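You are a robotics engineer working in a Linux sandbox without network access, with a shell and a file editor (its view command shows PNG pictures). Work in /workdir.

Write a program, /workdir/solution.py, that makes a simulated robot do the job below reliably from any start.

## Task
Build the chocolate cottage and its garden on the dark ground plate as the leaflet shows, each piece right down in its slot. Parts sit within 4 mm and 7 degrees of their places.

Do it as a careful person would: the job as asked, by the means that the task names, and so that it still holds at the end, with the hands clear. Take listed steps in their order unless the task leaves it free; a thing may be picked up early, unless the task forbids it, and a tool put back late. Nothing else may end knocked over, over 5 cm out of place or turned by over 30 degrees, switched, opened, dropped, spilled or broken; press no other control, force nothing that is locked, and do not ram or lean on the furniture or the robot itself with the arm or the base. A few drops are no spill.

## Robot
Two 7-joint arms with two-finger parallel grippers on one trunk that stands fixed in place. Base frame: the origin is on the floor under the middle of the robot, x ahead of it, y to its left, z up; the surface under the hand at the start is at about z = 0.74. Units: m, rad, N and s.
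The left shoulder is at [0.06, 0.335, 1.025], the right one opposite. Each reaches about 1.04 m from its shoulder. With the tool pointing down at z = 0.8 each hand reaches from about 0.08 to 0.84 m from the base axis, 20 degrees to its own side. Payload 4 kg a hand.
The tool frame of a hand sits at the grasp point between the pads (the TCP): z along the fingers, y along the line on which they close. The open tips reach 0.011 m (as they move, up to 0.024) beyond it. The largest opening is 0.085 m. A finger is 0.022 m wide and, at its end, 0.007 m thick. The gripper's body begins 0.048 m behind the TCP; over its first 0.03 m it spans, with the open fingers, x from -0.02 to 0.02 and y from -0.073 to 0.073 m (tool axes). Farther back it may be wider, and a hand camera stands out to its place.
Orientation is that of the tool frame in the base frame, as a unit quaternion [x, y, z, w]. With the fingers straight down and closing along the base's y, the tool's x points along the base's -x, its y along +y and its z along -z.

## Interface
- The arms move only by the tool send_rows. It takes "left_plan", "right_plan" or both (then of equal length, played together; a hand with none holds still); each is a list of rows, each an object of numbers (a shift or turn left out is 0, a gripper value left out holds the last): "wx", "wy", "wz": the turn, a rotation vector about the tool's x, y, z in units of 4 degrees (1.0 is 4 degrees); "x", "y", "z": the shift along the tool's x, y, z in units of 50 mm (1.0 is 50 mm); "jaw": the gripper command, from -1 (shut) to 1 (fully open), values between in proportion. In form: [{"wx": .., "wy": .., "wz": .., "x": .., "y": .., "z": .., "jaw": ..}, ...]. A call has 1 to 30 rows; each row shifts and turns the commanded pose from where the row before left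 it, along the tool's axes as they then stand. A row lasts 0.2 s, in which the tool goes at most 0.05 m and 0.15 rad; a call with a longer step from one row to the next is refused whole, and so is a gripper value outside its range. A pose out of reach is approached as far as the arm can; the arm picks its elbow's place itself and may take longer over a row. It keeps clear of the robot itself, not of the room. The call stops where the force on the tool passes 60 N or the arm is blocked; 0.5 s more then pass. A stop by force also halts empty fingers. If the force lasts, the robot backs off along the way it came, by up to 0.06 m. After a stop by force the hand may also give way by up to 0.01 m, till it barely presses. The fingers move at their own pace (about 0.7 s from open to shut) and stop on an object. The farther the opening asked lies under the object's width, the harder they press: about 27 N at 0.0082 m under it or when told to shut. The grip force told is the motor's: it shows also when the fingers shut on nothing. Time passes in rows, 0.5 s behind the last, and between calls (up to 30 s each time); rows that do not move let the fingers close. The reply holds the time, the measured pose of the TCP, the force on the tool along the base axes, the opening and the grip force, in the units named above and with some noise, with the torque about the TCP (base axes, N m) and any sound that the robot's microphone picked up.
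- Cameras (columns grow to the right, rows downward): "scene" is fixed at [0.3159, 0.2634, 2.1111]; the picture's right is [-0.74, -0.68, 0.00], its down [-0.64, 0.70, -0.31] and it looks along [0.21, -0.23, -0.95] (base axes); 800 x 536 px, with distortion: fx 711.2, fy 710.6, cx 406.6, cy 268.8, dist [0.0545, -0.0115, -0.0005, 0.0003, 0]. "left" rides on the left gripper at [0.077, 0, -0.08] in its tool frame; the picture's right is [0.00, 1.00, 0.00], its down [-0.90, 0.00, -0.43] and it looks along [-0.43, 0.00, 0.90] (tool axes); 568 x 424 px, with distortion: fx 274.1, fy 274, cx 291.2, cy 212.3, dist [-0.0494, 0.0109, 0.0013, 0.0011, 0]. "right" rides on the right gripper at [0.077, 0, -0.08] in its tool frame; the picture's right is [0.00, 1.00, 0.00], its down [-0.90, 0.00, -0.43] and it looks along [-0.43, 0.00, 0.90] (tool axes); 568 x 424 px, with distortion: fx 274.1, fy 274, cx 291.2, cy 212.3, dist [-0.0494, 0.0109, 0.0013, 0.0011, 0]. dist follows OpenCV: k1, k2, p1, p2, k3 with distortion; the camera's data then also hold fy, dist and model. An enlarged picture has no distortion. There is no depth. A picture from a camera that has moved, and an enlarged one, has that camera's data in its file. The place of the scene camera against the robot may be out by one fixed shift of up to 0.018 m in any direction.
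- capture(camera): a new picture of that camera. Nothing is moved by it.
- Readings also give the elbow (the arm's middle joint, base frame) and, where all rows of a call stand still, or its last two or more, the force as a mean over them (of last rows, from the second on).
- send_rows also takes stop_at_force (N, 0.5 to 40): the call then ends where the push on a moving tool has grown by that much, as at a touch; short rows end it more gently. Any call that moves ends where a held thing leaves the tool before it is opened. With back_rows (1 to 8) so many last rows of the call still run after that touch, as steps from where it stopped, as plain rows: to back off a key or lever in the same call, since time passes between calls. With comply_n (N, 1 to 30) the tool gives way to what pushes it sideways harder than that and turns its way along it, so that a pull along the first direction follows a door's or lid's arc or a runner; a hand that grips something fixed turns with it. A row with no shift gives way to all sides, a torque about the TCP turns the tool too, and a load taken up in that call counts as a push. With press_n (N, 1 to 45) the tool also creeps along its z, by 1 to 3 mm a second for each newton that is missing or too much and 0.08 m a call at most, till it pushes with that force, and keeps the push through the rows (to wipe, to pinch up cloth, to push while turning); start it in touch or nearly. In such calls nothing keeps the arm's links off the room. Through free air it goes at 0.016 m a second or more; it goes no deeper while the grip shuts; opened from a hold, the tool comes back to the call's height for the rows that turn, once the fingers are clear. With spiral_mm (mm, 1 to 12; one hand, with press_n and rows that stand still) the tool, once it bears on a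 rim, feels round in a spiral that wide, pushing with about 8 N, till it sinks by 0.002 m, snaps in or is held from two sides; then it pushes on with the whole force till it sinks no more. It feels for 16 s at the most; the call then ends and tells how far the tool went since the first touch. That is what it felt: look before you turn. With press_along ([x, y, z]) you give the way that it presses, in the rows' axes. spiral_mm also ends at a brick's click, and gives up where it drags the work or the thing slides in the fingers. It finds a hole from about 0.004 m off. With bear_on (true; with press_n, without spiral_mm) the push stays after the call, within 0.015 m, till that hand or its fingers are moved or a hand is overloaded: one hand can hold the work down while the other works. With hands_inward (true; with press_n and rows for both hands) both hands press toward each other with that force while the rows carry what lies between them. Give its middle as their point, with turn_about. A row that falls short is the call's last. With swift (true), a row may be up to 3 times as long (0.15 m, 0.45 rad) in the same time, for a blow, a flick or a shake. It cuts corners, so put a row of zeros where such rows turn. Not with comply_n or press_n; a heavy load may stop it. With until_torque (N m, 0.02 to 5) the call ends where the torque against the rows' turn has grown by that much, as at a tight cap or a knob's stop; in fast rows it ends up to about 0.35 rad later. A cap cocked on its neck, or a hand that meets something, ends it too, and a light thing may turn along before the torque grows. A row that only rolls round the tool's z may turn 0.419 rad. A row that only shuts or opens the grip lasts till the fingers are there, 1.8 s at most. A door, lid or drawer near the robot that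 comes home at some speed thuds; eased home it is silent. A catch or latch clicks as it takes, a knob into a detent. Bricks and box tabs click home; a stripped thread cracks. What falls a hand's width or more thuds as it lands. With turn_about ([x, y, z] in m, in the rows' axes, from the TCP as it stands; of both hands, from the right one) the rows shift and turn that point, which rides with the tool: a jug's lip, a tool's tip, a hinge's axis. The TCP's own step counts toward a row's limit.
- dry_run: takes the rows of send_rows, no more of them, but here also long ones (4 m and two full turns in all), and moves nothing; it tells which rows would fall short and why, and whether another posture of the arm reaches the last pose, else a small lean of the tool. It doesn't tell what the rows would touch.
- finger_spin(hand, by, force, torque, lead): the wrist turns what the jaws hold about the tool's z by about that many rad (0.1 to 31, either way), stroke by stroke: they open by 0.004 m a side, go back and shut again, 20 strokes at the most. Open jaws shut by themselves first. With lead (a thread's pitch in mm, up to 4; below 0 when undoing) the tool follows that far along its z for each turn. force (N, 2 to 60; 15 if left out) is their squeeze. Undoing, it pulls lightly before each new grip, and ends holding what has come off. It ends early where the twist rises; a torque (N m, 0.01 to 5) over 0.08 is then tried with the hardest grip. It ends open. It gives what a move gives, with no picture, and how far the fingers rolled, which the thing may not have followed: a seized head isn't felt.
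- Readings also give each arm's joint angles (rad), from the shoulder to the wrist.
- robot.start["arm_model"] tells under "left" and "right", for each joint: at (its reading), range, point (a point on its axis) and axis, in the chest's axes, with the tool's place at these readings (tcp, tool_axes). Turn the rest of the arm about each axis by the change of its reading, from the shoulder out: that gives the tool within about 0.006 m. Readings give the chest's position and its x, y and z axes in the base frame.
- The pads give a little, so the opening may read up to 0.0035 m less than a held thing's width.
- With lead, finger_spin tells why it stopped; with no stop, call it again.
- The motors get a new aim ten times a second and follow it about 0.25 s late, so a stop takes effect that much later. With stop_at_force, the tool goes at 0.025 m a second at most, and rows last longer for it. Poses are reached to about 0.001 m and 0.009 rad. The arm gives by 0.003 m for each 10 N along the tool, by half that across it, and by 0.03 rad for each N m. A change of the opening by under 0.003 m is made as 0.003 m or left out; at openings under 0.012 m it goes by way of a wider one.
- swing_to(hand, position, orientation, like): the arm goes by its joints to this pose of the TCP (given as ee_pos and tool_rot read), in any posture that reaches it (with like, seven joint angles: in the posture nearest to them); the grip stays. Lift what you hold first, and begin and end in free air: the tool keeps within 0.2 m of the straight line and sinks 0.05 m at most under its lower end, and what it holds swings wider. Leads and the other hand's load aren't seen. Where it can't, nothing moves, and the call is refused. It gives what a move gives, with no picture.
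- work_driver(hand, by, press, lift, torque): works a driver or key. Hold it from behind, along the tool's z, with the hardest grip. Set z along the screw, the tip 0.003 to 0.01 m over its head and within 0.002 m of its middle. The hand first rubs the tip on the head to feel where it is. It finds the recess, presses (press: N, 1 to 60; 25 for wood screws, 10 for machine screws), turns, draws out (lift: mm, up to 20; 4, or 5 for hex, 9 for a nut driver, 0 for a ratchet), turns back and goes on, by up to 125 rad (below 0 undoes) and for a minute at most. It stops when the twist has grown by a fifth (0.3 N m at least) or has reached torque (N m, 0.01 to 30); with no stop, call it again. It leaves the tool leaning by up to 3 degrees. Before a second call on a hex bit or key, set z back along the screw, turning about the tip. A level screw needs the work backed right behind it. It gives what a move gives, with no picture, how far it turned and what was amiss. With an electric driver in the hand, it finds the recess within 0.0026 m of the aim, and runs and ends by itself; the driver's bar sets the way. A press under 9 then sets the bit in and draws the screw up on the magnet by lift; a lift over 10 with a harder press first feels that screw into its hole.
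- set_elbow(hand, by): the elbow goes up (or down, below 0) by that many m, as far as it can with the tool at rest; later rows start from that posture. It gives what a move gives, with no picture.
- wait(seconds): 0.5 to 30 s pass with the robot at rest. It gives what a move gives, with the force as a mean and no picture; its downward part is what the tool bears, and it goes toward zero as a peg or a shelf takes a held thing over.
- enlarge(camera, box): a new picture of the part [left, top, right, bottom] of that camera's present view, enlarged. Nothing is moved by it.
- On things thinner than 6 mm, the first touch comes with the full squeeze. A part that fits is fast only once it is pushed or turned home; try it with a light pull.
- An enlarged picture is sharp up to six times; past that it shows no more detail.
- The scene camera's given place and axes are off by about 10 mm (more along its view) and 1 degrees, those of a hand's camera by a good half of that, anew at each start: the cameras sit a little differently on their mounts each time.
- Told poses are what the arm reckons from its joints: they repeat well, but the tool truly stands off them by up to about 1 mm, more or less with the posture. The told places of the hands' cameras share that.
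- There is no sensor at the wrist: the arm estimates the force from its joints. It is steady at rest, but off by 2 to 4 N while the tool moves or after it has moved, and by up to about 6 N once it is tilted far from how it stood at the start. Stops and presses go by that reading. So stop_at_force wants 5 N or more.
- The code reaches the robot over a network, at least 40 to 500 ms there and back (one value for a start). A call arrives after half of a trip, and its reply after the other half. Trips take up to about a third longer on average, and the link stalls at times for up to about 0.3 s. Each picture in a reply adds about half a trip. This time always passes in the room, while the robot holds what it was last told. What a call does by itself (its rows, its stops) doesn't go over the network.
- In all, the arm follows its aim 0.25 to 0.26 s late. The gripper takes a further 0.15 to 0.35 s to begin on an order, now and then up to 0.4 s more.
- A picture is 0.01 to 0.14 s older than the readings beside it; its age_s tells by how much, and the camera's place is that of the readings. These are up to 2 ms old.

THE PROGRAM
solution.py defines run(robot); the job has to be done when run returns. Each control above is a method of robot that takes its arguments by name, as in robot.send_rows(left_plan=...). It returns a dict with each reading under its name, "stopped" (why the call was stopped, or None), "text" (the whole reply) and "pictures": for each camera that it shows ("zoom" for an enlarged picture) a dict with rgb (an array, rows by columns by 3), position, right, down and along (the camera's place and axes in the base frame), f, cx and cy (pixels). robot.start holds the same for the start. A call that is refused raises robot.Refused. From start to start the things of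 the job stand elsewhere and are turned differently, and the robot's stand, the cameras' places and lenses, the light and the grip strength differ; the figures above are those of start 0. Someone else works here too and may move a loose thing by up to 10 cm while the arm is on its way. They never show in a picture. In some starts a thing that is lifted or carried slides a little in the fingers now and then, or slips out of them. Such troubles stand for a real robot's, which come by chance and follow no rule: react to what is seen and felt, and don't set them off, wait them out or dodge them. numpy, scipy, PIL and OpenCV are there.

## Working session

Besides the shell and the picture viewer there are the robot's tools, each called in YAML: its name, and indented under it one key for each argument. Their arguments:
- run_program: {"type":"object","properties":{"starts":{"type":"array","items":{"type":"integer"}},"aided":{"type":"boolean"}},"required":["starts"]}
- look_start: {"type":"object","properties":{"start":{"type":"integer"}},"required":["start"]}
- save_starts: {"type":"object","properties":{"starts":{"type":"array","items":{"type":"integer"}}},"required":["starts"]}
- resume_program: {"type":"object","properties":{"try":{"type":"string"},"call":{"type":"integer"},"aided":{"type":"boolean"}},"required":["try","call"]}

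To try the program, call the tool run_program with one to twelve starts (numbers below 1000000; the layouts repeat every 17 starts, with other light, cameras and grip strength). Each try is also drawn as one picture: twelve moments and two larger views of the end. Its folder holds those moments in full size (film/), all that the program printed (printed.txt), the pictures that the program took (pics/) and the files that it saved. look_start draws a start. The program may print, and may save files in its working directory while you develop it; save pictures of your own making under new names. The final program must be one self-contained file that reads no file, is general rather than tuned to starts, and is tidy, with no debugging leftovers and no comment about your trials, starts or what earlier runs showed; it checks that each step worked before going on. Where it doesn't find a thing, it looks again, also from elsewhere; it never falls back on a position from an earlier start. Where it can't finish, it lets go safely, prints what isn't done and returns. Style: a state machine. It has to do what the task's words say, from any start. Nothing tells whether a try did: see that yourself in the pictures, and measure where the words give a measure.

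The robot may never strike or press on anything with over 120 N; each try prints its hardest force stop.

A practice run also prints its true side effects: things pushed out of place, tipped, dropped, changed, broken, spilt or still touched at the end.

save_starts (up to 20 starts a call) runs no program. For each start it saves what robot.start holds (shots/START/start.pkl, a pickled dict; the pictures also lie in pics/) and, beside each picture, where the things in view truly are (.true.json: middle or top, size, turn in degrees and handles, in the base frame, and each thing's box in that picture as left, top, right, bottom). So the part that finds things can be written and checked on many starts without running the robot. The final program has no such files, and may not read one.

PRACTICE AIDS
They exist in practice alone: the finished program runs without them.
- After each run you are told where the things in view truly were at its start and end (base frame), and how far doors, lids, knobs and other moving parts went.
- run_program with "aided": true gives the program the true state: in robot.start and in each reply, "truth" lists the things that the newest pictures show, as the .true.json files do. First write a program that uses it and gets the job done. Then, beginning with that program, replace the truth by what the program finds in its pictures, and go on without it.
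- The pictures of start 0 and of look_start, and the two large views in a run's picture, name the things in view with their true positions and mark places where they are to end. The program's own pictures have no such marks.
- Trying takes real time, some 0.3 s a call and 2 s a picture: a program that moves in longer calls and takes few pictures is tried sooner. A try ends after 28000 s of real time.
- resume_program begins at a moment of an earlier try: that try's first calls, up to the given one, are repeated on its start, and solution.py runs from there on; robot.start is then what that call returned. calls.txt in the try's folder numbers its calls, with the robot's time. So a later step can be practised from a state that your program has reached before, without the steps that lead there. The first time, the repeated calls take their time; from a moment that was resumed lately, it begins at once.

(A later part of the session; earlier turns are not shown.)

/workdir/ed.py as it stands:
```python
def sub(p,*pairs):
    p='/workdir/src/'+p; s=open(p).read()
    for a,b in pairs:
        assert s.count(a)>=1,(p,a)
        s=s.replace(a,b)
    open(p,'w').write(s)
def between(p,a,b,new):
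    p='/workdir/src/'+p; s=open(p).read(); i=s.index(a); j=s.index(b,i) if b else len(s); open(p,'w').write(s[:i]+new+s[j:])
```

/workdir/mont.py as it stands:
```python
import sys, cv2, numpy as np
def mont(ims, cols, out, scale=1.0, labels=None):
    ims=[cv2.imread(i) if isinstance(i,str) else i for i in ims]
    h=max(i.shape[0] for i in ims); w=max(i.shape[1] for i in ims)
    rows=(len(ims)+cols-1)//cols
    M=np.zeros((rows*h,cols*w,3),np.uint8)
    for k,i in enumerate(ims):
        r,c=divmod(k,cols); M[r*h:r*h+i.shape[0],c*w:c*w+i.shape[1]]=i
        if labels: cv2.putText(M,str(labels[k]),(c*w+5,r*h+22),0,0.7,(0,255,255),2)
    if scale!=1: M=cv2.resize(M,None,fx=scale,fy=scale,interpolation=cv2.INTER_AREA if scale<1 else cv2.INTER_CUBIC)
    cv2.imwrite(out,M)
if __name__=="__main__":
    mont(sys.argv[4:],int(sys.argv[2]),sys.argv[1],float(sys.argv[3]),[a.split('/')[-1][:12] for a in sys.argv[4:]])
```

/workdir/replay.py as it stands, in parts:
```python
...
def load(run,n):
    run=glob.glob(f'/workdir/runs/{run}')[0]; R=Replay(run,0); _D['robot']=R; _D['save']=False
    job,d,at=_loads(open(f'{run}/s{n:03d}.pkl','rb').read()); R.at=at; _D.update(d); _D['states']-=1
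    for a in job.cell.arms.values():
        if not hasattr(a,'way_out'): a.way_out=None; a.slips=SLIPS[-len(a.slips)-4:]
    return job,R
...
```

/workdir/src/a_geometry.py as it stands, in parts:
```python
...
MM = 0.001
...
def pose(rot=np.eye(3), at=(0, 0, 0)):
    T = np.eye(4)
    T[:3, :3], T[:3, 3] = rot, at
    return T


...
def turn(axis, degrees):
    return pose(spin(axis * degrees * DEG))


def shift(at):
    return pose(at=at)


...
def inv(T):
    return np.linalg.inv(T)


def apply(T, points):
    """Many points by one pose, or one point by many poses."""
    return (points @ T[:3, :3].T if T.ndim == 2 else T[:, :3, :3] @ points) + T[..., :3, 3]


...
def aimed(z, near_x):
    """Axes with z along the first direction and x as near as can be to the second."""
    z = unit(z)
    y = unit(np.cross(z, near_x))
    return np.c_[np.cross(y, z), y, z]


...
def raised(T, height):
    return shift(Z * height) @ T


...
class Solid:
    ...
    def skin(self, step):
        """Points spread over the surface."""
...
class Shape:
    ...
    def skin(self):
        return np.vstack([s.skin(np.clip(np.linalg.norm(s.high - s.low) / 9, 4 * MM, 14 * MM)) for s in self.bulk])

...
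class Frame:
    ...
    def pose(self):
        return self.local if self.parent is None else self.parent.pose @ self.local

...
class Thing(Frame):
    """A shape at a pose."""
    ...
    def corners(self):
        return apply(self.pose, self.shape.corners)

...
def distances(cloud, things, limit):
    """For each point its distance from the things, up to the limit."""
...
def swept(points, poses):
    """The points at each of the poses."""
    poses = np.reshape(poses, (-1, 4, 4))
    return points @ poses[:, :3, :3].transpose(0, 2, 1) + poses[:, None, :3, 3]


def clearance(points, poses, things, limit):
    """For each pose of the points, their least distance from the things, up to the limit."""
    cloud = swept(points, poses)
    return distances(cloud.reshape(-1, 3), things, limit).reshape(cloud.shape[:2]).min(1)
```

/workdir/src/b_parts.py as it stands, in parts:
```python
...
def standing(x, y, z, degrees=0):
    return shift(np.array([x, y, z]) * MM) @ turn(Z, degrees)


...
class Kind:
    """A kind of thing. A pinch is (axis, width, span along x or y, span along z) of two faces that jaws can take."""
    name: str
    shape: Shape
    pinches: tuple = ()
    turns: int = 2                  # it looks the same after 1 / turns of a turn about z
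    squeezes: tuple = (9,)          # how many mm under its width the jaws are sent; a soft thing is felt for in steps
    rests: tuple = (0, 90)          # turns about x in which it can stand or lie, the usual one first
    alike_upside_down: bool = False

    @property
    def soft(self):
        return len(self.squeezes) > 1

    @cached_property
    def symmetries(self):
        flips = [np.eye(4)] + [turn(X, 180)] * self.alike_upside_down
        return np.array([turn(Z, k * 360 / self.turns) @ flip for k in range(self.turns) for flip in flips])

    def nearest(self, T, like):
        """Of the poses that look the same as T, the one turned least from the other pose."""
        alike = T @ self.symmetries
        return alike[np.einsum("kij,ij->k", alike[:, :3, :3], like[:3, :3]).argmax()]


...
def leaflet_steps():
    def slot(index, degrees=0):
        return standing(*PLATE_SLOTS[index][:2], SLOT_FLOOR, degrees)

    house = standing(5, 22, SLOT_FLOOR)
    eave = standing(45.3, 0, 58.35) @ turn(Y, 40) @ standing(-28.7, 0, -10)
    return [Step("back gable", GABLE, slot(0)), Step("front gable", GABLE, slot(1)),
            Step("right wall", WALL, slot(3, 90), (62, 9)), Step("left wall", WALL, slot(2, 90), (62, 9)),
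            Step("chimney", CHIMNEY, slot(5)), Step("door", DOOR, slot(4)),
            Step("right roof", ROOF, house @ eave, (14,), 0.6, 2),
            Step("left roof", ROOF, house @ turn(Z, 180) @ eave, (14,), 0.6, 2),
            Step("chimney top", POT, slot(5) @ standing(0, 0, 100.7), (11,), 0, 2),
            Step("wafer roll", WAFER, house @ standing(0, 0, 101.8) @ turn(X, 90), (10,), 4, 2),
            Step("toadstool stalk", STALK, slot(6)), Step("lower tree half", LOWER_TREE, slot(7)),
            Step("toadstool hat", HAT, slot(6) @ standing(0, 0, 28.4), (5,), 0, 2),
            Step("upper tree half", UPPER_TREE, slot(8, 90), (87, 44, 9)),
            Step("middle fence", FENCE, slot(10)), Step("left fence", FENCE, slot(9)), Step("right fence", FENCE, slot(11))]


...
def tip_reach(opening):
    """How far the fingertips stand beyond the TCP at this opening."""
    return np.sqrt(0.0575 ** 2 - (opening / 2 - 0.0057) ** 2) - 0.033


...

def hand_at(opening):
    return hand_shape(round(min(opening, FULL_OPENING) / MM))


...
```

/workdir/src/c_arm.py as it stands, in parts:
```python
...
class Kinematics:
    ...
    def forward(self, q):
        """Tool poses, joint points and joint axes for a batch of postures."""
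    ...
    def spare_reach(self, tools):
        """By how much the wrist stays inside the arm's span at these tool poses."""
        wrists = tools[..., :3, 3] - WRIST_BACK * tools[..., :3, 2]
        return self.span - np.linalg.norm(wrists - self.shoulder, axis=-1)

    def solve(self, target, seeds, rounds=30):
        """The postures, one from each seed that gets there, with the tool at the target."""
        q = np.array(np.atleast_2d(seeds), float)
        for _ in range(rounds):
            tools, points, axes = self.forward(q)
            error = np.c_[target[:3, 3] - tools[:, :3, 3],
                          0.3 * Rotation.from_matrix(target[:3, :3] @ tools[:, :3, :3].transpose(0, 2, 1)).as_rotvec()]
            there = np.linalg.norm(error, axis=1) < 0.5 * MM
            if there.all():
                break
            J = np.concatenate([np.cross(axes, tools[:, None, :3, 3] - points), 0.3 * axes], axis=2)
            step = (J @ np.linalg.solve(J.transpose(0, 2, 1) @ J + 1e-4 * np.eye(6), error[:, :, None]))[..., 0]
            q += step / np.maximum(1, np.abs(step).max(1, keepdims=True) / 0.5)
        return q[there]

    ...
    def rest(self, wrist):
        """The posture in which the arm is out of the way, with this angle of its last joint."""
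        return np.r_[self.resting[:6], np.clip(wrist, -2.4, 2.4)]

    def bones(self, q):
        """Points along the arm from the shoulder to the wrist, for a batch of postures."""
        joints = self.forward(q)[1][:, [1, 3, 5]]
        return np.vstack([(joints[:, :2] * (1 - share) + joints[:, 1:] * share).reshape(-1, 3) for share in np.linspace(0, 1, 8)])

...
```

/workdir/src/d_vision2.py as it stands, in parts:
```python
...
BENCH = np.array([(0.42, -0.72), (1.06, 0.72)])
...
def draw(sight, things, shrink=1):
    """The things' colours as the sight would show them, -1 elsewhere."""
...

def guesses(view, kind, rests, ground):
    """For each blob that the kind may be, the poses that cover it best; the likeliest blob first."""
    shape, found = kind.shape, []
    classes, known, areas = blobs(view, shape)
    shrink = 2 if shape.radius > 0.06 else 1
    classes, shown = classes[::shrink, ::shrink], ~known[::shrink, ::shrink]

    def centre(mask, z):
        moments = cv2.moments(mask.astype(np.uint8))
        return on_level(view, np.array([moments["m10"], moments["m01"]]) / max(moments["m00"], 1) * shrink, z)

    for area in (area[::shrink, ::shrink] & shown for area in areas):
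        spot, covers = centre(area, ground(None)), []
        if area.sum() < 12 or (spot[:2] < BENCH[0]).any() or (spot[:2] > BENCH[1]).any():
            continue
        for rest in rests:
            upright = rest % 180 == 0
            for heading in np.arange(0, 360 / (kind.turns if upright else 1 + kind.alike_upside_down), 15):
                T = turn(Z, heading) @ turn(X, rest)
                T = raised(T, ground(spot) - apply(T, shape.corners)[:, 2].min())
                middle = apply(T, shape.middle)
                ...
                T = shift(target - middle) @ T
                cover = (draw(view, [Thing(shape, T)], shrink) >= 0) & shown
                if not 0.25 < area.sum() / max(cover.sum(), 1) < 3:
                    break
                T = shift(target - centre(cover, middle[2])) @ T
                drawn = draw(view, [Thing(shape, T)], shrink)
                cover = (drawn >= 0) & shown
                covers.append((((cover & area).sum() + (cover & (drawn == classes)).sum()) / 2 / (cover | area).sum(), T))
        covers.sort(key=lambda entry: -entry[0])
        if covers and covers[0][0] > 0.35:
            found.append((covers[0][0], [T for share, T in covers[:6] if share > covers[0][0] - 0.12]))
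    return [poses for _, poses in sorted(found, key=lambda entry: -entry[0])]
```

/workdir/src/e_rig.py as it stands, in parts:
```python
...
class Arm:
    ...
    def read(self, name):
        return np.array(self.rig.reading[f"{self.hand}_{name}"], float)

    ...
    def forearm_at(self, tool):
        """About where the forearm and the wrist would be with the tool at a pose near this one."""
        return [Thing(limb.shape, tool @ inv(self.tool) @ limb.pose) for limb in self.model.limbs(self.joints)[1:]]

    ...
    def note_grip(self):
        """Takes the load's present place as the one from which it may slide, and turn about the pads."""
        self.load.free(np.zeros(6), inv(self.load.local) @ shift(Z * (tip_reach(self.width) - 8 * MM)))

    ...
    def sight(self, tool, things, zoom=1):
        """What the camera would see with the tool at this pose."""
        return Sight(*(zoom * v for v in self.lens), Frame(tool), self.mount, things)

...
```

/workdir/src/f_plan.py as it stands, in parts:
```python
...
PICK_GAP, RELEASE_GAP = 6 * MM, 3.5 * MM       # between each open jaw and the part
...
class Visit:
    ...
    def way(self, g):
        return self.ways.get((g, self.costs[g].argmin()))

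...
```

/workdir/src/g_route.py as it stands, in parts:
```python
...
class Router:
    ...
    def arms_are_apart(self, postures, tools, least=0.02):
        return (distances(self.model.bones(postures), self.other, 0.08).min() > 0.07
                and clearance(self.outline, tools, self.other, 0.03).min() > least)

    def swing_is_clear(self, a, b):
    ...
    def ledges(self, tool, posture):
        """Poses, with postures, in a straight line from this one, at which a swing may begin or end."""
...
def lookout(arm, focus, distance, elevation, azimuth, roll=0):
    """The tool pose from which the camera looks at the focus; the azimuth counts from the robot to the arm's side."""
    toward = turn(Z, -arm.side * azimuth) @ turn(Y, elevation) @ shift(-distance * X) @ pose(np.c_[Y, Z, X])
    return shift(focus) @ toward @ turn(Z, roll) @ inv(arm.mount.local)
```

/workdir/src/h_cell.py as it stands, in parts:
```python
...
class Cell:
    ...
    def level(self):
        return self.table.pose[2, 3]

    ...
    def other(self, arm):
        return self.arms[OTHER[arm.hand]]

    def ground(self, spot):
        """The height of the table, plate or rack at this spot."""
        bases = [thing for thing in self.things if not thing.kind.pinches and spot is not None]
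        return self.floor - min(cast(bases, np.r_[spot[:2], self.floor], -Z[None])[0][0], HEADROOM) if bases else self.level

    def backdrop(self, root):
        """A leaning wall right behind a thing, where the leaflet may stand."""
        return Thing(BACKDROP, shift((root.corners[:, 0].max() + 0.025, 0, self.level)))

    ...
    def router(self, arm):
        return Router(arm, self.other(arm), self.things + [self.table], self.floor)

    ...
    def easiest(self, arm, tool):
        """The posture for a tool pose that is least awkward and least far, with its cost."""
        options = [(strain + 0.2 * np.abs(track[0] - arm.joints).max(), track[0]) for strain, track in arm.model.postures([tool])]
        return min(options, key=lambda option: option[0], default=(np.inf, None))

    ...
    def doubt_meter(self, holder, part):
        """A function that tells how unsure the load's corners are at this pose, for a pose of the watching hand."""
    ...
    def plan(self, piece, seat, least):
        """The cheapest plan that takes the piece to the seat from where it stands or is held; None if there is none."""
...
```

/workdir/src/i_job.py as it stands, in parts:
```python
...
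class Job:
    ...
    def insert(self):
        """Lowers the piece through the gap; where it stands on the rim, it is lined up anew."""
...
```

```bash
cd /workdir; cat dev_ident.py; cat sm.py; cat /tmp/t13.py; ls runs; du -sh runs
```

```text
"""For every wide picture of the survey: the verdicts on each kind, using the wide picture and any later zoom from the same place."""
import sys; A=sys.argv[1:]; sys.argv=['x']
exec(open('/workdir/replay.py').read().split("if __name__")[0])
from dev_plan import layout
for run in A:
    job,R=load(run,3); cell=job.cell; _D['out']=open('/dev/null','w'); true=layout(int(run.split('start')[1])%17)
    pics=[(c,R.picture(list(r['pictures'].values())[0]),i) for i,(c,r) in enumerate(R.replies) if c in('capture','enlarge')]
    roots=[t for t in cell.inventory if t.parent is None and t.kind is not PLATE]
    for k,(c,p,i) in enumerate(pics[:50]):
        if c!='capture' or k<8: continue
        R.at=i; cell.rig.reading=R.last(); arm=min(cell.arms.values(),key=lambda a:np.linalg.norm(a.tool[:3,3]-p['position']))
        mk=lambda q,th:View(q,Frame(camera_pose(q)@inv(arm.nominal)).free(STATION_DOUBT,arm.mount.local),arm.mount,th)
        base=[cell.plate]+[x for a in cell.arms.values() for x in a.body]
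        zooms=[q for c2,q,_ in pics[k+1:k+8] if c2=='enlarge' and np.linalg.norm(q['position']-p['position'])<0.002]
        view=mk(p,base); txt=''
        for kind in (HOUSE_RACK,GARDEN_RACK,ROOF,WAFER,HAT,POT):
            root=[t for t in roots if t.kind is kind][0]; fam=cell.family(root)
            for poses in guesses(view,kind,kind.rests[:1],lambda s:cell.level)[:3]:
                if not view.shows(view.project(apply(poses[0],root.shape.corners))[0]).all(): continue
                vs=[mk(q,base) for q in zooms]; vs=[v for v in vs if v.shows(v.project(apply(poses[0],root.shape.corners))[0]).all()]
                close=max(vs+[mk(p,base)],key=lambda v:v.f); ver=[]
                for T in poses:
                    root.put(T); close.station.change=np.zeros(6)
                    fit([close],[root.loosen((6,6,0,0,0,7)),close.station],fam,searches=2); sh,n=agreement([close],fam); ver.append((sh*min(n/20,1),n,root.middle))
                sh,n,m=max(ver,key=lambda v:v[0]); d=min(np.linalg.norm(m-t.middle) for t in true if t.kind.name==kind.name)
                txt+=f" {'+' if d<0.02 else '-'}{kind.name.split()[0][:5]}:{sh:.2f}"+('' if close.f>300 else 'w')
        print(run,k+1,txt)
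"""sm.py RUN [from_state] [to_state]: compact log summary"""
import sys,re,glob
for run in sorted(glob.glob(f'/workdir/runs/{sys.argv[1]}')):
    a=int(sys.argv[2]) if len(sys.argv)>2 else 0; b=int(sys.argv[3]) if len(sys.argv)>3 else 9999
    print('#',run.split('/')[-1]); n=0; cur=''; ag=[]
    def flush():
        global cur
        if cur: print(cur)
        cur=''
    for l in open(run+'/log.txt'):
        l=l.rstrip(); m=re.match(r'== (\d+) (\w+) \[(.*)\] call (\d+) t (\d+)',l)
        if m: n=int(m[1])
        if not a<=n<=b: continue
        if m:
            if m[2]=='CHOOSE': flush(); cur=f'{n} {m[3]} t{m[5]}:'
            elif m[2] in('ALIGN','INSERT'): cur+=' '+m[2][0]
            elif m[2] in('RECOVER','SURVEY','INSPECT','GIVE_UP'): cur+=f' {n}{m[2]}'
        elif 'PLAN' in l: cur+=' '+re.sub(r'ight|eft|tilt |back |rise |cpu ','',l.strip()[5:])+' |'
        elif 'MEASURE' in l: m=re.search(r'h (\S+) stray (\S+)',l); cur+=f' {float(m[1]):.0f}/{float(m[2]):.1f}'
        elif 'SEAT' in l: cur+=' SEAT'+re.sub(r'\s+',' ',l[l.index('['):])
        elif 'SETBACK' in l or 'REFUSED' in l: cur+=f' !!{n} '+l.strip()[:110]
        elif 'STOP' in l: cur+='*'
        elif 'Error' in l: cur+=' '+l
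    flush()
import pickle,numpy as np,glob
from scipy.spatial.transform import Rotation as Ro
np.set_printoptions(precision=0,suppress=True,linewidth=200)
first=True
for run in sorted(glob.glob('/workdir/runs/01[46]_start*')):
    try: R=pickle.load(open(run+'/replies.pkl','rb'))
    except Exception as e: continue
    prev={}
    print('#',run[-10:],len(R))
    for i,(c,r) in enumerate(R):
        if not isinstance(r,dict) or not r.get('truth') or 'left_ee_pos' not in r: continue
        if first: print(r['truth'][3]); first=False
        for h in('left','right'):
            p=np.array(r[h+'_ee_pos']); M=Ro.from_quat(r[h+'_tool_rot']).as_matrix()
            grip=r[h+'_gripper_force']>0.5
            near=[t for t in r['truth'] if np.linalg.norm(np.array(t['centre'])-p)<0.075 and 'rack' not in t['name'] and 'plate' not in t['name']]
            if h in prev:
                t0,loc0,p0,z0,nlift=prev[h]
                same=[t for t in r['truth'] if t['name']==t0['name']]
                if same:
                    t=min(same,key=lambda t:np.linalg.norm(M.T@(np.array(t['centre'])-p)-loc0))
                    loc=M.T@(np.array(t['centre'])-p)
                    if np.linalg.norm(loc-loc0)>0.0035 and np.linalg.norm(p-p0)>0.004 and (grip or r[h+'_opening']<z0-0.001):
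                        print('  ',i,c,h[0],t['name'],'moved',(loc-loc0)*1000,'from',p0*1000,'to',p*1000,'now',np.array(t['centre'])*1000,'tilt',t0['tilt'],t['tilt'],'F',r[h+'_gripper_force'],'open',r[h+'_opening'],'step',nlift)
                    prev[h]=(t,loc,p,r[h+'_opening'],nlift+1)
                if not grip: prev.pop(h)
            elif grip and near:
                t=min(near,key=lambda t:np.linalg.norm(np.array(t['centre'])-p-M[:,2]*0.025)); prev[h]=(t,M.T@(np.array(t['centre'])-p),p,r[h+'_opening'],0)
002_start0
003_start0
004_start0
005_start0
006_start0
007_start0
007_start17
008_start0
008_start17
008_start34
009_start0
009_start1
009_start3
010_start0
010_start1
010_start3
011_start0
011_start1
011_start3
012_start0
012_start1
012_start3
013_start0
013_start1
013_start3
014_start0
014_start1
014_start2
014_start3
014_start4
014_start5
015_start0
015_start1
015_start2
015_start3
016_start0
016_start2
016_start3
016_start5
016_start6
016_start7
016_start8
016_start9
1.7G	runs
```

```bash
cd /workdir; export OMP_NUM_THREADS=1; python3 /tmp/t13.py 2>&1 | cut -c1-230 | tail -50; (timeout 500 python3 dev_ident.py 016_start0 016_start5 > /tmp/id1.txt 2>&1 &) ; timeout 500 python3 dev_ident.py 016_start3 016_start9 > /tmp/id2.txt 2>&1; sleep 5; cat /tmp/id1.txt /tmp/id2.txt
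```

```text
   641 send_rows r toadstool stalk moved [-23.   0.  90.] from [ 720. -154.  810.] to [ 719. -154.  903.] now [ 724. -149.  764.] tilt 0 0 F 0.8 open 0.0352 step 7
   647 send_rows r toadstool stalk moved [ 26.  -1. -99.] from [ 719. -153.  903.] to [ 720. -154.  800.] now [ 724. -149.  764.] tilt 0 0 F 1.2 open 0.0352 step 11
   652 send_rows r toadstool stalk moved [  2.   0. -10.] from [ 720. -154.  801.] to [ 720. -154.  790.] now [ 724. -149.  764.] tilt 0 0 F 1.1 open 0.0352 step 14
   688 send_rows r toadstool stalk moved [-6.  0. 19.] from [ 714. -154.  792.] to [ 714. -154.  812.] now [ 724. -149.  764.] tilt 0 0 F 1.3 open 0.0364 step 6
   689 send_rows r toadstool stalk moved [-24.   0.  89.] from [ 714. -154.  812.] to [ 714. -154.  904.] now [ 724. -149.  764.] tilt 0 0 F 1.3 open 0.0364 step 7
   695 send_rows r toadstool stalk moved [ 26.   1. -99.] from [ 714. -154.  905.] to [ 714. -154.  802.] now [ 724. -149.  764.] tilt 0 0 F 1.6 open 0.0364 step 11
   700 send_rows r toadstool stalk moved [ 3. -0. -9.] from [ 714. -154.  803.] to [ 714. -154.  794.] now [ 724. -149.  764.] tilt 0 0 F 1.0 open 0.0364 step 14
# 016_start5 836
   62 swing_to r chocolate gable moved [-4.  0.  3.] from [ 420. -109. 1117.] to [ 678.  -98. 1019.] now [684. -78. 974.] tilt 30 2 F 36.2 open 0.0067 step 4
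   319 send_rows r chocolate roof moved [43.  2. 44.] from [ 735. -269.  785.] to [ 736. -270.  876.] now [ 755. -271.  806.] tilt 0 67 F 28.7 open 0.0575 step 1
   321 swing_to r chocolate roof moved [ 4. -1.  1.] from [ 625. -280. 1010.] to [525. -56. 987.] now [554. -14. 934.] tilt 67 56 F 29.0 open 0.0573 step 3
   348 swing_to l chocolate roof moved [-3.  1.  2.] from [ 472.   93. 1047.] to [647.  14. 968.] now [647.  -6. 946.] tilt 44 40 F 27.9 open 0.0545 step 3
   553 send_rows r toadstool stalk moved [ 7.  0. -7.] from [ 608. -124.  808.] to [ 607. -124.  799.] now [ 614. -122.  765.] tilt 0 1 F 1.2 open 0.0355 step 2
   590 send_rows r toadstool stalk moved [ 1.  1. 21.] from [ 609. -123.  794.] to [ 609. -123.  815.] now [ 615. -122.  764.] tilt 2 0 F 1.3 open 0.036 step 6
   591 send_rows r toadstool stalk moved [-0.  0. 95.] from [ 609. -123.  815.] to [ 608. -122.  909.] now [ 615. -122.  764.] tilt 0 0 F 1.7 open 0.036 step 7
   597 send_rows r toadstool stalk moved [  -1.   -1. -101.] from [ 608. -124.  907.] to [ 609. -124.  806.] now [ 615. -122.  764.] tilt 0 0 F 1.9 open 0.036 step 11
   602 send_rows r toadstool stalk moved [-0. -0. -9.] from [ 608. -123.  805.] to [ 609. -123.  796.] now [ 615. -122.  764.] tilt 0 0 F 1.5 open 0.036 step 14
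   651 send_rows r toadstool stalk moved [-0. -1. 20.] from [ 610. -122.  787.] to [ 610. -123.  807.] now [ 614. -121.  764.] tilt 0 0 F 1.5 open 0.0348 step 6
   652 send_rows r toadstool stalk moved [-1.  1. 94.] from [ 610. -123.  807.] to [ 609. -122.  902.] now [ 614. -121.  764.] tilt 0 0 F 1.7 open 0.0348 step 7
   658 send_rows r toadstool stalk moved [   0.    1. -102.] from [ 611. -124.  900.] to [ 611. -124.  798.] now [ 614. -121.  764.] tilt 0 0 F 2.2 open 0.0348 step 11
   663 send_rows r toadstool stalk moved [  0.  -0. -10.] from [ 610. -123.  797.] to [ 610. -123.  788.] now [ 614. -121.  764.] tilt 0 0 F 1.4 open 0.0348 step 14
   732 swing_to r chocolate fence moved [-0.  0.  5.] from [ 558. -269.  922.] to [599.  22. 920.] now [606.  20. 893.] tilt 0 0 F 34.6 open 0.0452 step 3
# 016_start6 599
   70 swing_to r chocolate gable moved [-2. -0.  4.] from [ 400. -400. 1020.] to [ 747. -108.  956.] now [749. -81. 925.] tilt 45 1 F 27.8 open 0.0072 step 5
   181 send_rows l chocolate side wall moved [-76. -55.  62.] from [612. 328. 838.] to [612. 326. 889.] now [666. 358. 756.] tilt 0 90 F 22.4 open 0.0 step 1
# 016_start7 490
   328 send_rows r chocolate roof moved [-22.  -0.  26.] from [ 780. -369.  836.] to [ 670. -364. 1012.] now [ 683. -366.  964.] tilt 0 55 F 36.7 open 0.0568 step 3
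# 016_start8 606
   84 send_rows l chocolate gable moved [-3.  0. 12.] from [721. 337. 813.] to [721. 337. 833.] now [722. 297. 799.] tilt 1 0 F 32.0 open 0.008 step 0
   158 send_rows l chocolate side wall moved [-0.  1.  4.] from [ 655.   -3. 1003.] to [698. -27. 936.] now [703. -27. 891.] tilt 0 3 F 32.7 open 0.008 step 4
   273 send_rows r chocolate roof moved [-24.  -1. 104.] from [ 742. -291.  787.] to [ 741. -290.  876.] now [ 761. -287.  752.] tilt 0 0 F 0.0 open 0.0484 step 1
   291 send_rows r chocolate roof moved [-1. -1.  4.] from [ 746. -287.  786.] to [ 746. -288.  876.] now [ 762. -287.  855.] tilt 1 5 F 27.3 open 0.0572 step 1
   494 send_rows r lower tree half moved [ 3.  0. 30.] from [ 650. -314.  824.] to [ 649. -314.  844.] now [ 648. -275.  789.] tilt 0 36 F 1.7 open 0.004 step 0
   495 send_rows r lower tree half moved [-17.  -0.  11.] from [ 649. -314.  844.] to [ 650. -313.  863.] now [ 648. -279.  788.] tilt 36 29 F 24.4 open 0.0 step 1
   496 send_rows r lower tree half moved [-15.   0.  14.] from [ 650. -313.  863.] to [ 649. -313.  883.] now [ 648. -279.  788.] tilt 29 29 F 24.6 open 0.0 step 2
   497 send_rows r lower tree half moved [-42.  -1.  44.] from [ 649. -313.  883.] to [ 650. -313.  944.] now [ 648. -279.  788.] tilt 29 29 F 24.2 open 0.0 step 3
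# 016_start9 733
   559 send_rows l toadstool stalk moved [ 6.  0. -7.] from [ 685. -147.  809.] to [ 685. -146.  799.] now [ 693. -144.  764.] tilt 0 0 F 1.3 open 0.036 step 0
   597 send_rows r toadstool stalk moved [-6. -1. 21.] from [ 684. -151.  792.] to [ 684. -151.  813.] now [ 693. -144.  764.] tilt 2 0 F 0.7 open 0.0364 step 6
   598 send_rows r toadstool stalk moved [-25.   1.  90.] from [ 684. -151.  813.] to [ 683. -151.  906.] now [ 693. -144.  764.] tilt 0 0 F 0.9 open 0.0364 step 7
   604 send_rows r toadstool stalk moved [ 25.  -0. -99.] from [ 685. -150.  906.] to [ 685. -150.  803.] now [ 693. -144.  764.] tilt 0 0 F 1.1 open 0.0364 step 11
   607 send_rows r toadstool stalk moved [  3.   1. -11.] from [ 685. -150.  803.] to [ 686. -150.  793.] now [ 694. -144.  765.] tilt 0 2 F 0.7 open 0.0364 step 12
   658 send_rows r toadstool stalk moved [-6. -1. 20.] from [ 690. -150.  786.] to [ 690. -150.  806.] now [ 694. -144.  764.] tilt 2 0 F 1.8 open 0.0352 step 6
   659 send_rows r toadstool stalk moved [-23.  -1.  90.] from [ 690. -150.  806.] to [ 689. -151.  899.] now [ 694. -144.  764.] tilt 0 0 F 1.6 open 0.0352 step 7
   665 send_rows r toadstool stalk moved [  26.   -0. -102.] from [ 689. -150.  900.] to [ 689. -148.  794.] now [ 694. -144.  764.] tilt 0 0 F 1.2 open 0.0352 step 11
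   670 send_rows r toadstool stalk moved [  2.   0. -10.] from [ 689. -150.  797.] to [ 689. -149.  787.] now [ 694. -144.  764.] tilt 0 0 F 1.8 open 0.0352 step 14
   707 send_rows r toadstool stalk moved [-4. -1. 20.] from [ 685. -151.  794.] to [ 684. -152.  814.] now [ 694. -144.  764.] tilt 3 0 F 1.4 open 0.0364 step 6
   708 send_rows r toadstool stalk moved [-24.   0.  92.] from [ 684. -152.  814.] to [ 684. -152.  908.] now [ 694. -144.  764.] tilt 0 0 F 1.3 open 0.0364 step 7
   714 send_rows r toadstool stalk moved [ 26.   0. -99.] from [ 684. -151.  907.] to [ 684. -150.  804.] now [ 694. -144.  764.] tilt 0 0 F 1.3 open 0.0364 step 11
   717 send_rows r toadstool stalk moved [  2.   0. -10.] from [ 684. -150.  804.] to [ 685. -150.  795.] now [ 694. -144.  765.] tilt 0 2 F 1.8 open 0.0364 step 12
016_start3 9  -roof:0.58w -wafer:0.30w -chimn:0.05w
016_start3 10  -house:0.49w -garde:0.45w -roof:0.55w +toads:0.40w -chimn:0.10w -chimn:0.30w
016_start3 11  -garde:0.22 -roof:0.46 -toads:0.92 -chimn:0.92 -chimn:0.75 -chimn:0.20
016_start3 17  -house:0.20w +garde:1.00 +roof:1.00 +roof:1.00 -roof:0.65w +wafer:0.99 -wafer:0.20w -chimn:0.00w
016_start3 24  -roof:0.48w -chimn:0.55w -chimn:0.15w -chimn:0.30w
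016_start3 26  -chimn:0.20w -chimn:0.30w
016_start3 28  -chimn:0.45w
016_start3 30  -roof:0.47w -chimn:0.75w
016_start3 34  -roof:0.47w -chimn:0.05w -chimn:0.10w
016_start3 35  +toads:0.65 -chimn:0.20 -chimn:0.00 -chimn:0.10w
016_start3 36  -roof:0.38w -chimn:0.36w
016_start3 38  -roof:0.38w -chimn:0.25w
016_start3 40  -roof:0.45w -chimn:0.26w
016_start9 9  -roof:0.70w -roof:0.70w -wafer:0.55w +toads:0.70w -chimn:0.05w -chimn:0.00w
016_start9 10  +house:0.93w -garde:0.30w -roof:0.35w +toads:0.45w +chimn:0.10w -chimn:0.00w -chimn:0.00w
016_start9 11  +house:0.99 -garde:0.29 -roof:0.61w -wafer:0.91 +toads:0.68 +chimn:1.00 -chimn:0.20 -chimn:0.00
016_start9 17  -house:0.17w +garde:1.00 +roof:1.00 +roof:1.00 -roof:0.60w +wafer:1.00 -chimn:0.05w -chimn:0.05w
016_start9 22  +roof:0.95w +roof:0.80w -roof:0.39w +wafer:0.55w -wafer:0.35w +toads:0.79 +chimn:1.00 -chimn:0.00w -chimn:0.00w
016_start9 25  -roof:0.41w -roof:0.56w -roof:0.26w +chimn:0.97w -chimn:0.67w -chimn:0.28w
016_start9 26  -chimn:0.62w
016_start9 28  -wafer:1.00w
016_start9 30 
016_start9 32  -chimn:0.59w
016_start9 36  +roof:0.92w -roof:0.56w -chimn:0.15w
016_start9 38  -roof:0.39w -chimn:0.40w
016_start9 40  -roof:0.44w -chimn:0.32w
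016_start9 42  -roof:0.41w -chimn:0.22w
```

```bash
cd /workdir; cat /tmp/id1.txt | grep -E -- "-[a-z]+:(0\.[89]|1\.)" ; ls /tmp/plan*.txt /tmp/drops*; cat /tmp/plan1*.txt | wc -l; grep -h NONE /tmp/plan1*.txt | cut -c1-120; awk '{print $NF}' /tmp/plan1.txt | sort -n | tail -5 | tr '\n' ' '
```

```text
016_start0 9  -roof:0.45w -roof:0.64w -wafer:0.15w -toads:1.00w -chimn:0.05w -chimn:0.10w
016_start0 11  +house:0.99 -garde:0.27 -roof:0.28 -chimn:1.00 -chimn:0.72
016_start0 19  +roof:0.95w +roof:0.70w -roof:0.40w +wafer:0.45w -wafer:0.35w -toads:0.96 -chimn:0.00w -chimn:0.80w -chimn:0.10w
016_start0 27  +house:0.91w -garde:0.36w -roof:0.49w -roof:0.25w -toads:0.95w -chimn:0.10w -chimn:0.10w -chimn:0.20w
016_start0 29  +house:0.96w -garde:0.33w -roof:0.41w -roof:0.50w -toads:0.95w -chimn:0.10w -chimn:0.10w -chimn:0.15w
016_start0 36  +roof:0.86w -roof:0.24 -toads:0.85 -chimn:0.10w -chimn:0.00
/tmp/drops1.pkl
/tmp/drops1.txt
/tmp/plan.txt
/tmp/plan1.txt
170
3 16 left wall [683.74 331.07  16.04] tilt 90 NONE ['left'] cpu 15
17 14 back gable [795.23 119.16  12.44] tilt 92 NONE [] cpu 1
26 5 wafer roll [688.42 -49.12 110.21] tilt 90 NONE [] cpu 1
30 15 upper tree half [ 718.97 -160.47   67.26] tilt 9 NONE ['right'] cpu 2
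35 13 front gable [810.55 161.07   4.  ] tilt 90 NONE [] cpu 0
40 15 right roof [ 736.88 -123.29   99.59] tilt 60 NONE [] cpu 0
42 10 chimney top [1211.77   14.36    8.92] tilt 90 NONE [] cpu 1
43 5 wafer roll [ 733.23 -453.65    5.45] tilt 90 NONE [] cpu 0
62 14 lower tree half [ 650.78 -149.63   32.89] tilt 97 NONE ['left', 'right'] cpu 16
74 9 right roof [ 755.53 -184.21   17.38] tilt 29 NONE ['right'] cpu 1
77 15 wafer roll [ 810.8  -464.83    5.45] tilt 90 NONE [] cpu 0
80 16 toadstool hat [817.67 106.66   9.6 ] tilt 180 NONE ['left', 'right'] cpu 3
87 3 right wall [567.46 285.82  41.58] tilt 27 NONE [] cpu 0
97 15 toadstool hat [ 705.41 -165.81   26.6 ] tilt 180 NONE ['left', 'right'] cpu 3
102 3 back gable [792.3    6.2   21.03] tilt 90 NONE ['left'] cpu 7
104 5 right wall [539.81 311.15  12.7 ] tilt 103 NONE ['left', 'right'] cpu 35
111 11 wafer roll [ 699.64 -116.95   22.45] tilt 90 NONE [] cpu 1
114 5 toadstool hat [646.17 -94.91  37.26] tilt 61 NONE [] cpu 2
121 6 right wall [599.7  240.33  28.37] tilt 71 NONE ['left', 'right'] cpu 24
128 9 wafer roll [ 712.57 -229.01    5.45] tilt 90 NONE [] cpu 0
130 9 lower tree half [658.06  17.59  20.  ] tilt 90 NONE [] cpu 0
131 10 toadstool hat [720.27 -13.46  26.25] tilt 0 NONE [] cpu 1
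145 4 wafer roll [ 743.78 -316.27    5.45] tilt 90 NONE [] cpu 1
146 16 toadstool stalk [655.12 119.86   6.64] tilt 90 NONE [] cpu 2
148 3 toadstool hat [768.49  19.69  26.25] tilt 0 NONE [] cpu 2
161 4 chimney top [838.61  38.34   8.92] tilt 90 NONE ['left'] cpu 2
162 1 wafer roll [755.54 -73.98  49.96] tilt 121 NONE [] cpu 1
17 18 18 24 35 
```

View /workdir/start0/pics/000_scene.png

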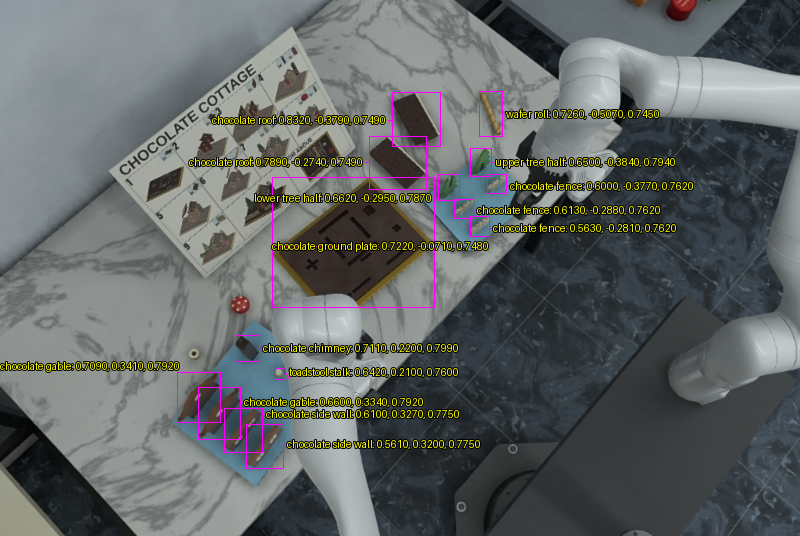

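```bash
cd /workdir; cp -r src old/src_017pre; cat > /tmp/e1.py <<'EOF'
import sys; sys.path.insert(0,'/workdir')
from ed import *
sub('b_parts.py',
 ('standing(0, 0, 28.4), (5,), 0, 2)','standing(0, 0, 25.1), (8,), 0, 2)'),
 ('''    @cached_property
    def symmetries(self):''','''    def levelled(self, T):
        """A round piece may be taken as rolled so that its pinch lies level."""
        if self.pinches[0][2] != (0, 0):
            return T
        near_x = Z if self.pinches[0][0] is Y else np.cross(Z, T[:3, 2])
        return pose(aimed(T[:3, 2], near_x + 1e-3 * T[:3, 0]), T[:3, 3])

    @cached_property
    def symmetries(self):'''),
 ('''def hand_at(opening):''','''def pad_middle(opening):
    """The place about which a held piece may turn."""
    return shift(Z * (tip_reach(opening) - 8 * MM))


def envelope(shape, local, width):
    """Points, in the tool's frame, of a held piece as it is and as its weight may turn it about the pads."""
    pads = pad_middle(width)
    lever = np.hypot(*apply(inv(pads) @ local, shape.middle)[[0, 2]])
    angles = np.interp(lever, (0.01, 0.025), (12, 55)) * np.linspace(-1, 1, 5)
    points = np.vstack([shape.corners[ConvexHull(shape.corners).vertices], shape.skin[::12]])
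    return swept(points, [pads @ turn(Y, angle) @ inv(pads) @ local for angle in angles]).reshape(-1, 3)


def hand_at(opening):'''))
sub('c_arm.py',
 ('''"""The postures, one from each seed that gets there, with the tool at the target."""''','''"""The postures, one from each seed that gets there, with the tool at the target, or each at its own."""'''),
 ('''np.c_[target[:3, 3] - tools[:, :3, 3],
                          0.3 * Rotation.from_matrix(target[:3, :3] @ tools''','''np.c_[target[..., :3, 3] - tools[:, :3, 3],
                          0.3 * Rotation.from_matrix(target[..., :3, :3] @ tools'''))
sub('e_rig.py',
 ('inv(self.load.local) @ shift(Z * (tip_reach(self.width) - 8 * MM)))','inv(self.load.local) @ pad_middle(self.width))'))
sub('d_vision2.py',
 ('''def guesses(view, kind, rests, ground):
    """For each blob that the kind may be, the poses that cover it best; the likeliest blob first."""''',
  '''def guesses(view, kind, level):
    """For each blob that the kind may be, resting as usual on the table, the poses that cover it best; the likeliest first."""'''))
between('d_vision2.py','        spot, covers = centre(area, ground(None)), []','        covers.sort(','''        spot, covers = centre(area, level), []
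        if area.sum() < 12 or (spot[:2] < BENCH[0]).any() or (spot[:2] > BENCH[1]).any():
            continue
        for heading in np.arange(0, 360 / kind.turns, 15):
            T = kind.resting(kind.rests[0], heading, level)
            middle = apply(T, shape.middle)
            target = centre(area, middle[2])
            T = shift(target - middle) @ T
            cover = (draw(view, [Thing(shape, T)], shrink) >= 0) & shown
            if not 0.25 < area.sum() / max(cover.sum(), 1) < 3:
                break
            T = shift(target - centre(cover, middle[2])) @ T
            drawn = draw(view, [Thing(shape, T)], shrink)
            cover = (drawn >= 0) & shown
            covers.append((((cover & area).sum() + (cover & (drawn == classes)).sum()) / 2 / (cover | area).sum(), T))
''')
sub('b_parts.py',
 ('''    def levelled(self, T):''','''    def resting(self, rest, heading, level):
        """Its pose on a surface of this height, with its middle over the origin."""
        T = turn(Z, heading) @ turn(X, rest)
        return shift(np.r_[-apply(T, self.shape.middle)[:2], level - apply(T, self.shape.corners)[:, 2].min()]) @ T

    def levelled(self, T):'''))
EOF
python3 /tmp/e1.py; cat dev_plan.py | head -40; grep -n "no place to watch" runs/016_start6/log.txt; python3 sm.py 016_start6 | tail -8 | cut -c1-400
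```

```text
import glob,pickle,time,sys
exec(''.join(open(f).read() for f in sorted(glob.glob('/workdir/src/[abcef]_*.py'))))
from truth import things as truth
np.set_printoptions(precision=2,suppress=True,linewidth=160)
# hat / pot places read off the top-down mosaics (pixel in tile)
HP={0:((157,134),(106,136)),1:((149,149),(113,146)),2:((144,111),(116,75)),3:((148,140),(175,146)),4:((162,141),(155,95)),5:((190,121),(127,112)),6:((177,86),(126,139)),7:((140,149),(136,70)),8:((167,130),(141,88)),9:((155,129),(132,129)),10:((141,118),(152,78)),11:((174,130),(143,116)),12:((162,103),(124,73)),13:((190,117),(153,113)),14:((171,115),(164,82)),15:((178,129),(144,94)),16:((190,108),(129,71))}
def layout(s):
    T=truth(s); g=lambda n:[t for t in T if t['name']==n]; P=lambda t:shift([t['centre'][0],t['centre'][1],0.74])@turn(Z,t['yaw'])
    plate=Thing(PLATE.shape,P(g('chocolate ground plate')[0]),kind=PLATE); out=[plate]
    gab=min(g('chocolate gable'),key=lambda t:t['centre'][0]) if len(g('chocolate gable'))==2 else None
    hr=P(gab)@standing(55,-25,0) if gab else P(g('chocolate chimney')[0])@standing(-65,-60,0)
    lt=g('lower tree half'); gr=P(lt[0])@standing(40,-50,0) if lt else P(g('upper tree half')[0])@standing(-50,-50,0)
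    for k,M in ((HOUSE_RACK,hr),(GARDEN_RACK,gr)):
        r=Thing(k.shape,M,kind=k); out.append(r)
        out+=[Thing(c.shape,standing(x,y,RACK_FLOOR),r,c) for c,x,y in RACKS[k]]
    out+=[Thing(ROOF.shape,P(t),kind=ROOF) for t in g('chocolate roof')]
    w=g('wafer roll'); w=P(w[0]) if w else shift([0.7,-0.5,0.74])@turn(Z,-90)
    out.append(Thing(WAFER.shape,w@standing(0,0,5.5)@turn(X,90),kind=WAFER))
    for k,(u,v) in zip((HAT,POT),HP[s%17]): out.append(Thing(k.shape,shift([1.15-v*0.0025,0.6-u*0.0025,0.74]),kind=k))
    return out
def start(s): return pickle.load(open(f'/workdir/shots/{s}/start.pkl','rb'))
if __name__=='__main__':
    for k in (GABLE,WALL,DOOR,CHIMNEY,ROOF,FENCE,LOWER_TREE,UPPER_TREE,STALK,POT,HAT,WAFER):
        t=time.time(); print(k.name,len(grips_of(k).costs),round(time.time()-t,1),end='; ')
    print(len(hand_at(0.02).skin))
    table=Thing(Shape([box((400,1300),(-800,800),(-40,0),'table')]),shift(Z*0.74))
    for s in map(int,sys.argv[1:]):
        class Rb: start=start(s)
        rig=Rig(Rb); arms={h:Arm(rig,h) for h in HANDS}; W=layout(s); plate=W[0]; done={}
        for st in leaflet_steps():
            t=time.time()
            piece=min([x for x in W if x.kind is st.kind and x not in done.values()],key=lambda x:x.middle[0]); G=grips_of(st.kind)
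            seat=raised(plate.pose@st.seat,st.let_go*MM); env=[x for x in W if x is not piece]+[table]
            def rise(T):
                top=max(x.corners[:,2].max() for x in env[:-1]+[plate] if np.linalg.norm((x.middle-T[:3,3])[:2])<0.13 or x is plate)
                return max(0.04,top+0.02-apply(T,st.kind.shape.corners)[:,2].min())
            V={h:(Visit(arms[h],st.kind,G,piece.pose,env,PICK_GAP,max(0.08,rise(piece.pose))),Visit(arms[h],st.kind,G,seat,env,RELEASE_GAP,rise(seat))) for h in HANDS}
            t1=time.time()-t
            (c,g),h=min(((cheapest_grip(G.costs,V[h]),h) for h in HANDS),key=lambda e:e[0][0])
            def d(v,g):
1011:  SETBACK the right hand finds no place to watch from
1017:  SETBACK the right hand finds no place to watch from
1024:  SETBACK the right hand finds no place to watch from
1030:  SETBACK the right hand finds no place to watch from
79 chimney top t751: 1.4 l w17 30 0 70 -> l w17 30 0 40 5.2 | 40/1.4 A 14/0.4 I 0/0.6 SEAT[-0.01 -0.21 0.15 -0.03 0.03 -0.01]
87 wafer roll t827: 3.2 r w11 30 0 70 -> r w11 30 0 40 5.7 | 43/1.6 A 12/0.9 I 4/0.6 SEAT[-0.48 -0.48 -0.19 -0.04 0.09 0.01]
95 toadstool stalk t898: 1.6 r w14 30 0 70 -> r w14 30 0 139 8.8 | 139/1.4 A 13/1.1 11/0.6 I 1/0.3 SEAT[ 0.15 0.08 0.11 -0.02 -0. -0. ]
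103 lower tree half t966: 1.3 r w6 30 0 121 -> r w6 30 0 127 2.5 | 127/1.8 A 12/1.3 11/0.6 I -1/0.4 SEAT[-0.11 -0.05 -0.22 -0.01 -0.02 0.54]
111 toadstool hat t1035: 4.0 l w36 45 0 70 -> l w36 45 35 111 2.2 | !!114 SETBACK the right hand finds no place to watch from 115RECOVER
116 toadstool hat t1100: 2.1 l - -> l w36 45 35 111 0.2 | !!117 SETBACK the right hand finds no place to watch from 118RECOVER
119 toadstool hat t1108: 2.3 l - -> l w36 45 35 111 0.2 | !!120 SETBACK the right hand finds no place to watch from 121RECOVER
122 toadstool hat t1117: 2.6 l - -> l w36 45 35 111 0.1 | !!123 SETBACK the right hand finds no place to watch from 124RECOVER
```

```bash
cd /workdir; export OMP_NUM_THREADS=1; cat > /tmp/t17.py <<'EOF'
import sys; sys.argv=['x']
exec(open('/workdir/replay.py').read().split("if __name__")[0])
job,R=load('016_start6',115); self=job.cell; piece=job.plan.piece; holder=job.plan.placer; way=job.plan.place
part=piece.kind.nearest(job.seat,way.part); tool=part@inv(piece.local)
path=[tool, raised(tool, way.rise / 2), raised(tool @ shift(-way.back * Z), way.rise)]; part=raised(part,0.008)
print(tool, holder.joints)
arm, shape = self.other(holder), holder.load.shape
busy = [Thing(hand_at(holder.opening + 2 * RELEASE_GAP), T) for T in path] + holder.forearm_at(path[0]) + holder.body
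there=self.doubt_meter(holder,part)
for angles in product((0.23, 0.3,0.38), (30, 44, 60), range(-60, 121, 20)):
    spot=lookout(arm, apply(part, shape.middle), *angles); sight=arm.sight(spot,[])
    a=arm.model.spare_reach(spot); b=apply(spot, arm.outline)[:, 2].min()-self.floor; c=clearance(arm.outline, spot, busy + [self.backdrop(self.plate)], 0.04)[0]
    if a>0.03 and b>-0.005 and c>0.02:
        e,q=self.easiest(arm,spot)
        print(angles,'%.0f %.0f %.0f doubt %.2f'%(a/MM,b/MM,c/MM,there(spot)/MM),e,None if q is None else distances(arm.model.bones(q),busy,0.09).min())
EOF
python3 /tmp/t17.py
```

```text
[[ 0.71 -0.07  0.71  0.64]
 [-0.05 -1.   -0.05 -0.16]
 [ 0.71 -0.   -0.71  0.8 ]
 [ 0.    0.    0.    1.  ]] [ 0.61  1.02 -0.72  1.18  1.53  1.08 -1.66]
(0.3, 30, -60) 96 19 27 doubt 1.68 1.1255103025915139 -0.014931085667258398
(0.3, 30, 60) 271 19 40 doubt 1.99 0.4638485912592003 0.09
(0.3, 30, 80) 162 19 40 doubt 1.60 0.4480460105840431 0.09
(0.3, 30, 100) 54 19 40 doubt 1.61 0.4898883843366198 0.09
(0.3, 44, 80) 142 54 34 doubt 2.23 0.5752388459708361 0.09
(0.3, 44, 100) 68 54 40 doubt 1.88 0.4913042110747096 0.09
(0.38, 30, 40) 384 59 40 doubt 1.59 0.7603842435128247 0.09
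(0.38, 30, 60) 268 59 40 doubt 2.04 0.46983689136149365 0.09
(0.38, 30, 80) 139 59 40 doubt 1.76 0.4414277902397794 0.09
(0.38, 44, -60) 67 109 25 doubt 2.33 1.0769486160937891 0.059880650023201254
(0.38, 44, 60) 207 109 40 doubt 2.33 0.5952061232592398 0.09
(0.38, 44, 80) 121 109 40 doubt 2.26 0.5559505529223808 0.09
(0.38, 44, 100) 32 109 40 doubt 1.85 0.7570614980483641 0.09
(0.38, 60, 80) 79 152 37 doubt 2.06 0.6459139341970197 0.09
(0.38, 60, 100) 38 152 40 doubt 1.96 0.8113149014121352 0.09
```

```bash
cd /workdir; export OMP_NUM_THREADS=1; sed -n 1003,1011p runs/016_start6/log.txt | cut -c1-200; cat >> /tmp/t17.py <<'EOF'
print(arm.tool,arm.joints, arm.model.resting)
r=self.router(arm); print(distances(arm.model.bones(arm.joints), r.other, 0.08).min(), clearance(r.outline,[arm.tool],r.other,0.03))
spot=lookout(arm, apply(part, shape.middle), 0.3,30,80); q=self.easiest(arm,spot)[1]; print(spot,q,r.arms_are_apart(q,[spot]))
for (out,a) in r.ledges(arm.tool,arm.joints):
  for b in (q,arm.model.rest(a[6])):
    postures = np.linspace(a, b, 3 + int(np.abs(b - a).max() / 0.07)); tools = arm.model.forward(postures)[0]
    print(out[:3,3],distances(arm.model.bones(postures), r.other, 0.08).min(), clearance(r.outline,tools,r.other,0.03).min(), r.swing_is_clear(a,b))
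EOF
python3 /tmp/t17.py | tail -22
```

```text
   574 send_ l n1 jaw [915.3 180.4 764.9] F [-0.  1. -1.] open 35.5 0.8 t 1073  
   581 send_ l n4  [915.5 180.8 785.1] F [-2.  0. -2.] open 35.5 1.2 t 1081  
   582 send_ l n2  [914.9 181.1 833.9] F [-1.  0. -3.] open 35.5 1.0 t 1082  
== 114 CARRY [toadstool hat] call 582 t 1082 cpu 149
   583 send_ l n3  [914.3 179.8 905.8] F [-1.  0. -2.] open 35.5 0.9 t 1084  
   584 swing l n0  [ 399.6  399.8 1019.8] F [ 1.  0. -0.] open 35.5 1.9 t 1088  dq 0.06
   585 swing l n0  [540.  -78.9 932.3] F [-0.  2. -1.] open 35.5 1.3 t 1093  dq 0.03
   586 send_ l n5  [ 638.5 -164.   912. ] F [-2.  2. -0.] open 35.5 1.3 t 1094  
  SETBACK the right hand finds no place to watch from
(0.38, 44, 60) 207 109 40 doubt 2.33 0.5952061232592398 0.09
(0.38, 44, 80) 121 109 40 doubt 2.26 0.5559505529223808 0.09
(0.38, 44, 100) 32 109 40 doubt 1.85 0.7570614980483641 0.09
(0.38, 60, 80) 79 152 37 doubt 2.06 0.6459139341970197 0.09
(0.38, 60, 100) 38 152 40 doubt 1.96 0.8113149014121352 0.09
[[ 0.06  1.    0.03  0.71]
 [ 0.87 -0.07  0.5  -0.01]
 [ 0.5  -0.01 -0.87  0.95]
 [ 0.    0.    0.    1.  ]] [ 0.05  1.09 -0.79  0.68  0.23  1.27  1.06] [-1.21  0.65 -1.65  1.78  0.65  1.45  2.59]
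0.08 [0.03]
[[-0.15 -0.98  0.11  0.62]
 [-0.82  0.18  0.55 -0.32]
 [-0.56 -0.   -0.83  0.91]
 [ 0.    0.    0.    1.  ]] [-0.31  0.75 -0.04  1.37 -0.62  1.17 -1.18] True
[ 0.71 -0.01  0.95] 0.08 -0.012501773591541435 False
[ 0.71 -0.01  0.95] 0.08 -0.017039799379029122 False
[ 0.67 -0.03  0.95] 0.08 -0.017070168268185443 False
[ 0.67 -0.03  0.95] 0.08 -0.027469335012789753 False
[ 0.67 -0.03  1.  ] 0.08 -0.019281242172087376 False
[ 0.67 -0.03  1.  ] 0.08 -0.026377158356320145 False
[ 0.6  -0.07  0.97] 0.08 -0.027051429030685914 False
[ 0.6  -0.07  0.97] 0.08 -0.044680361598978056 False
```

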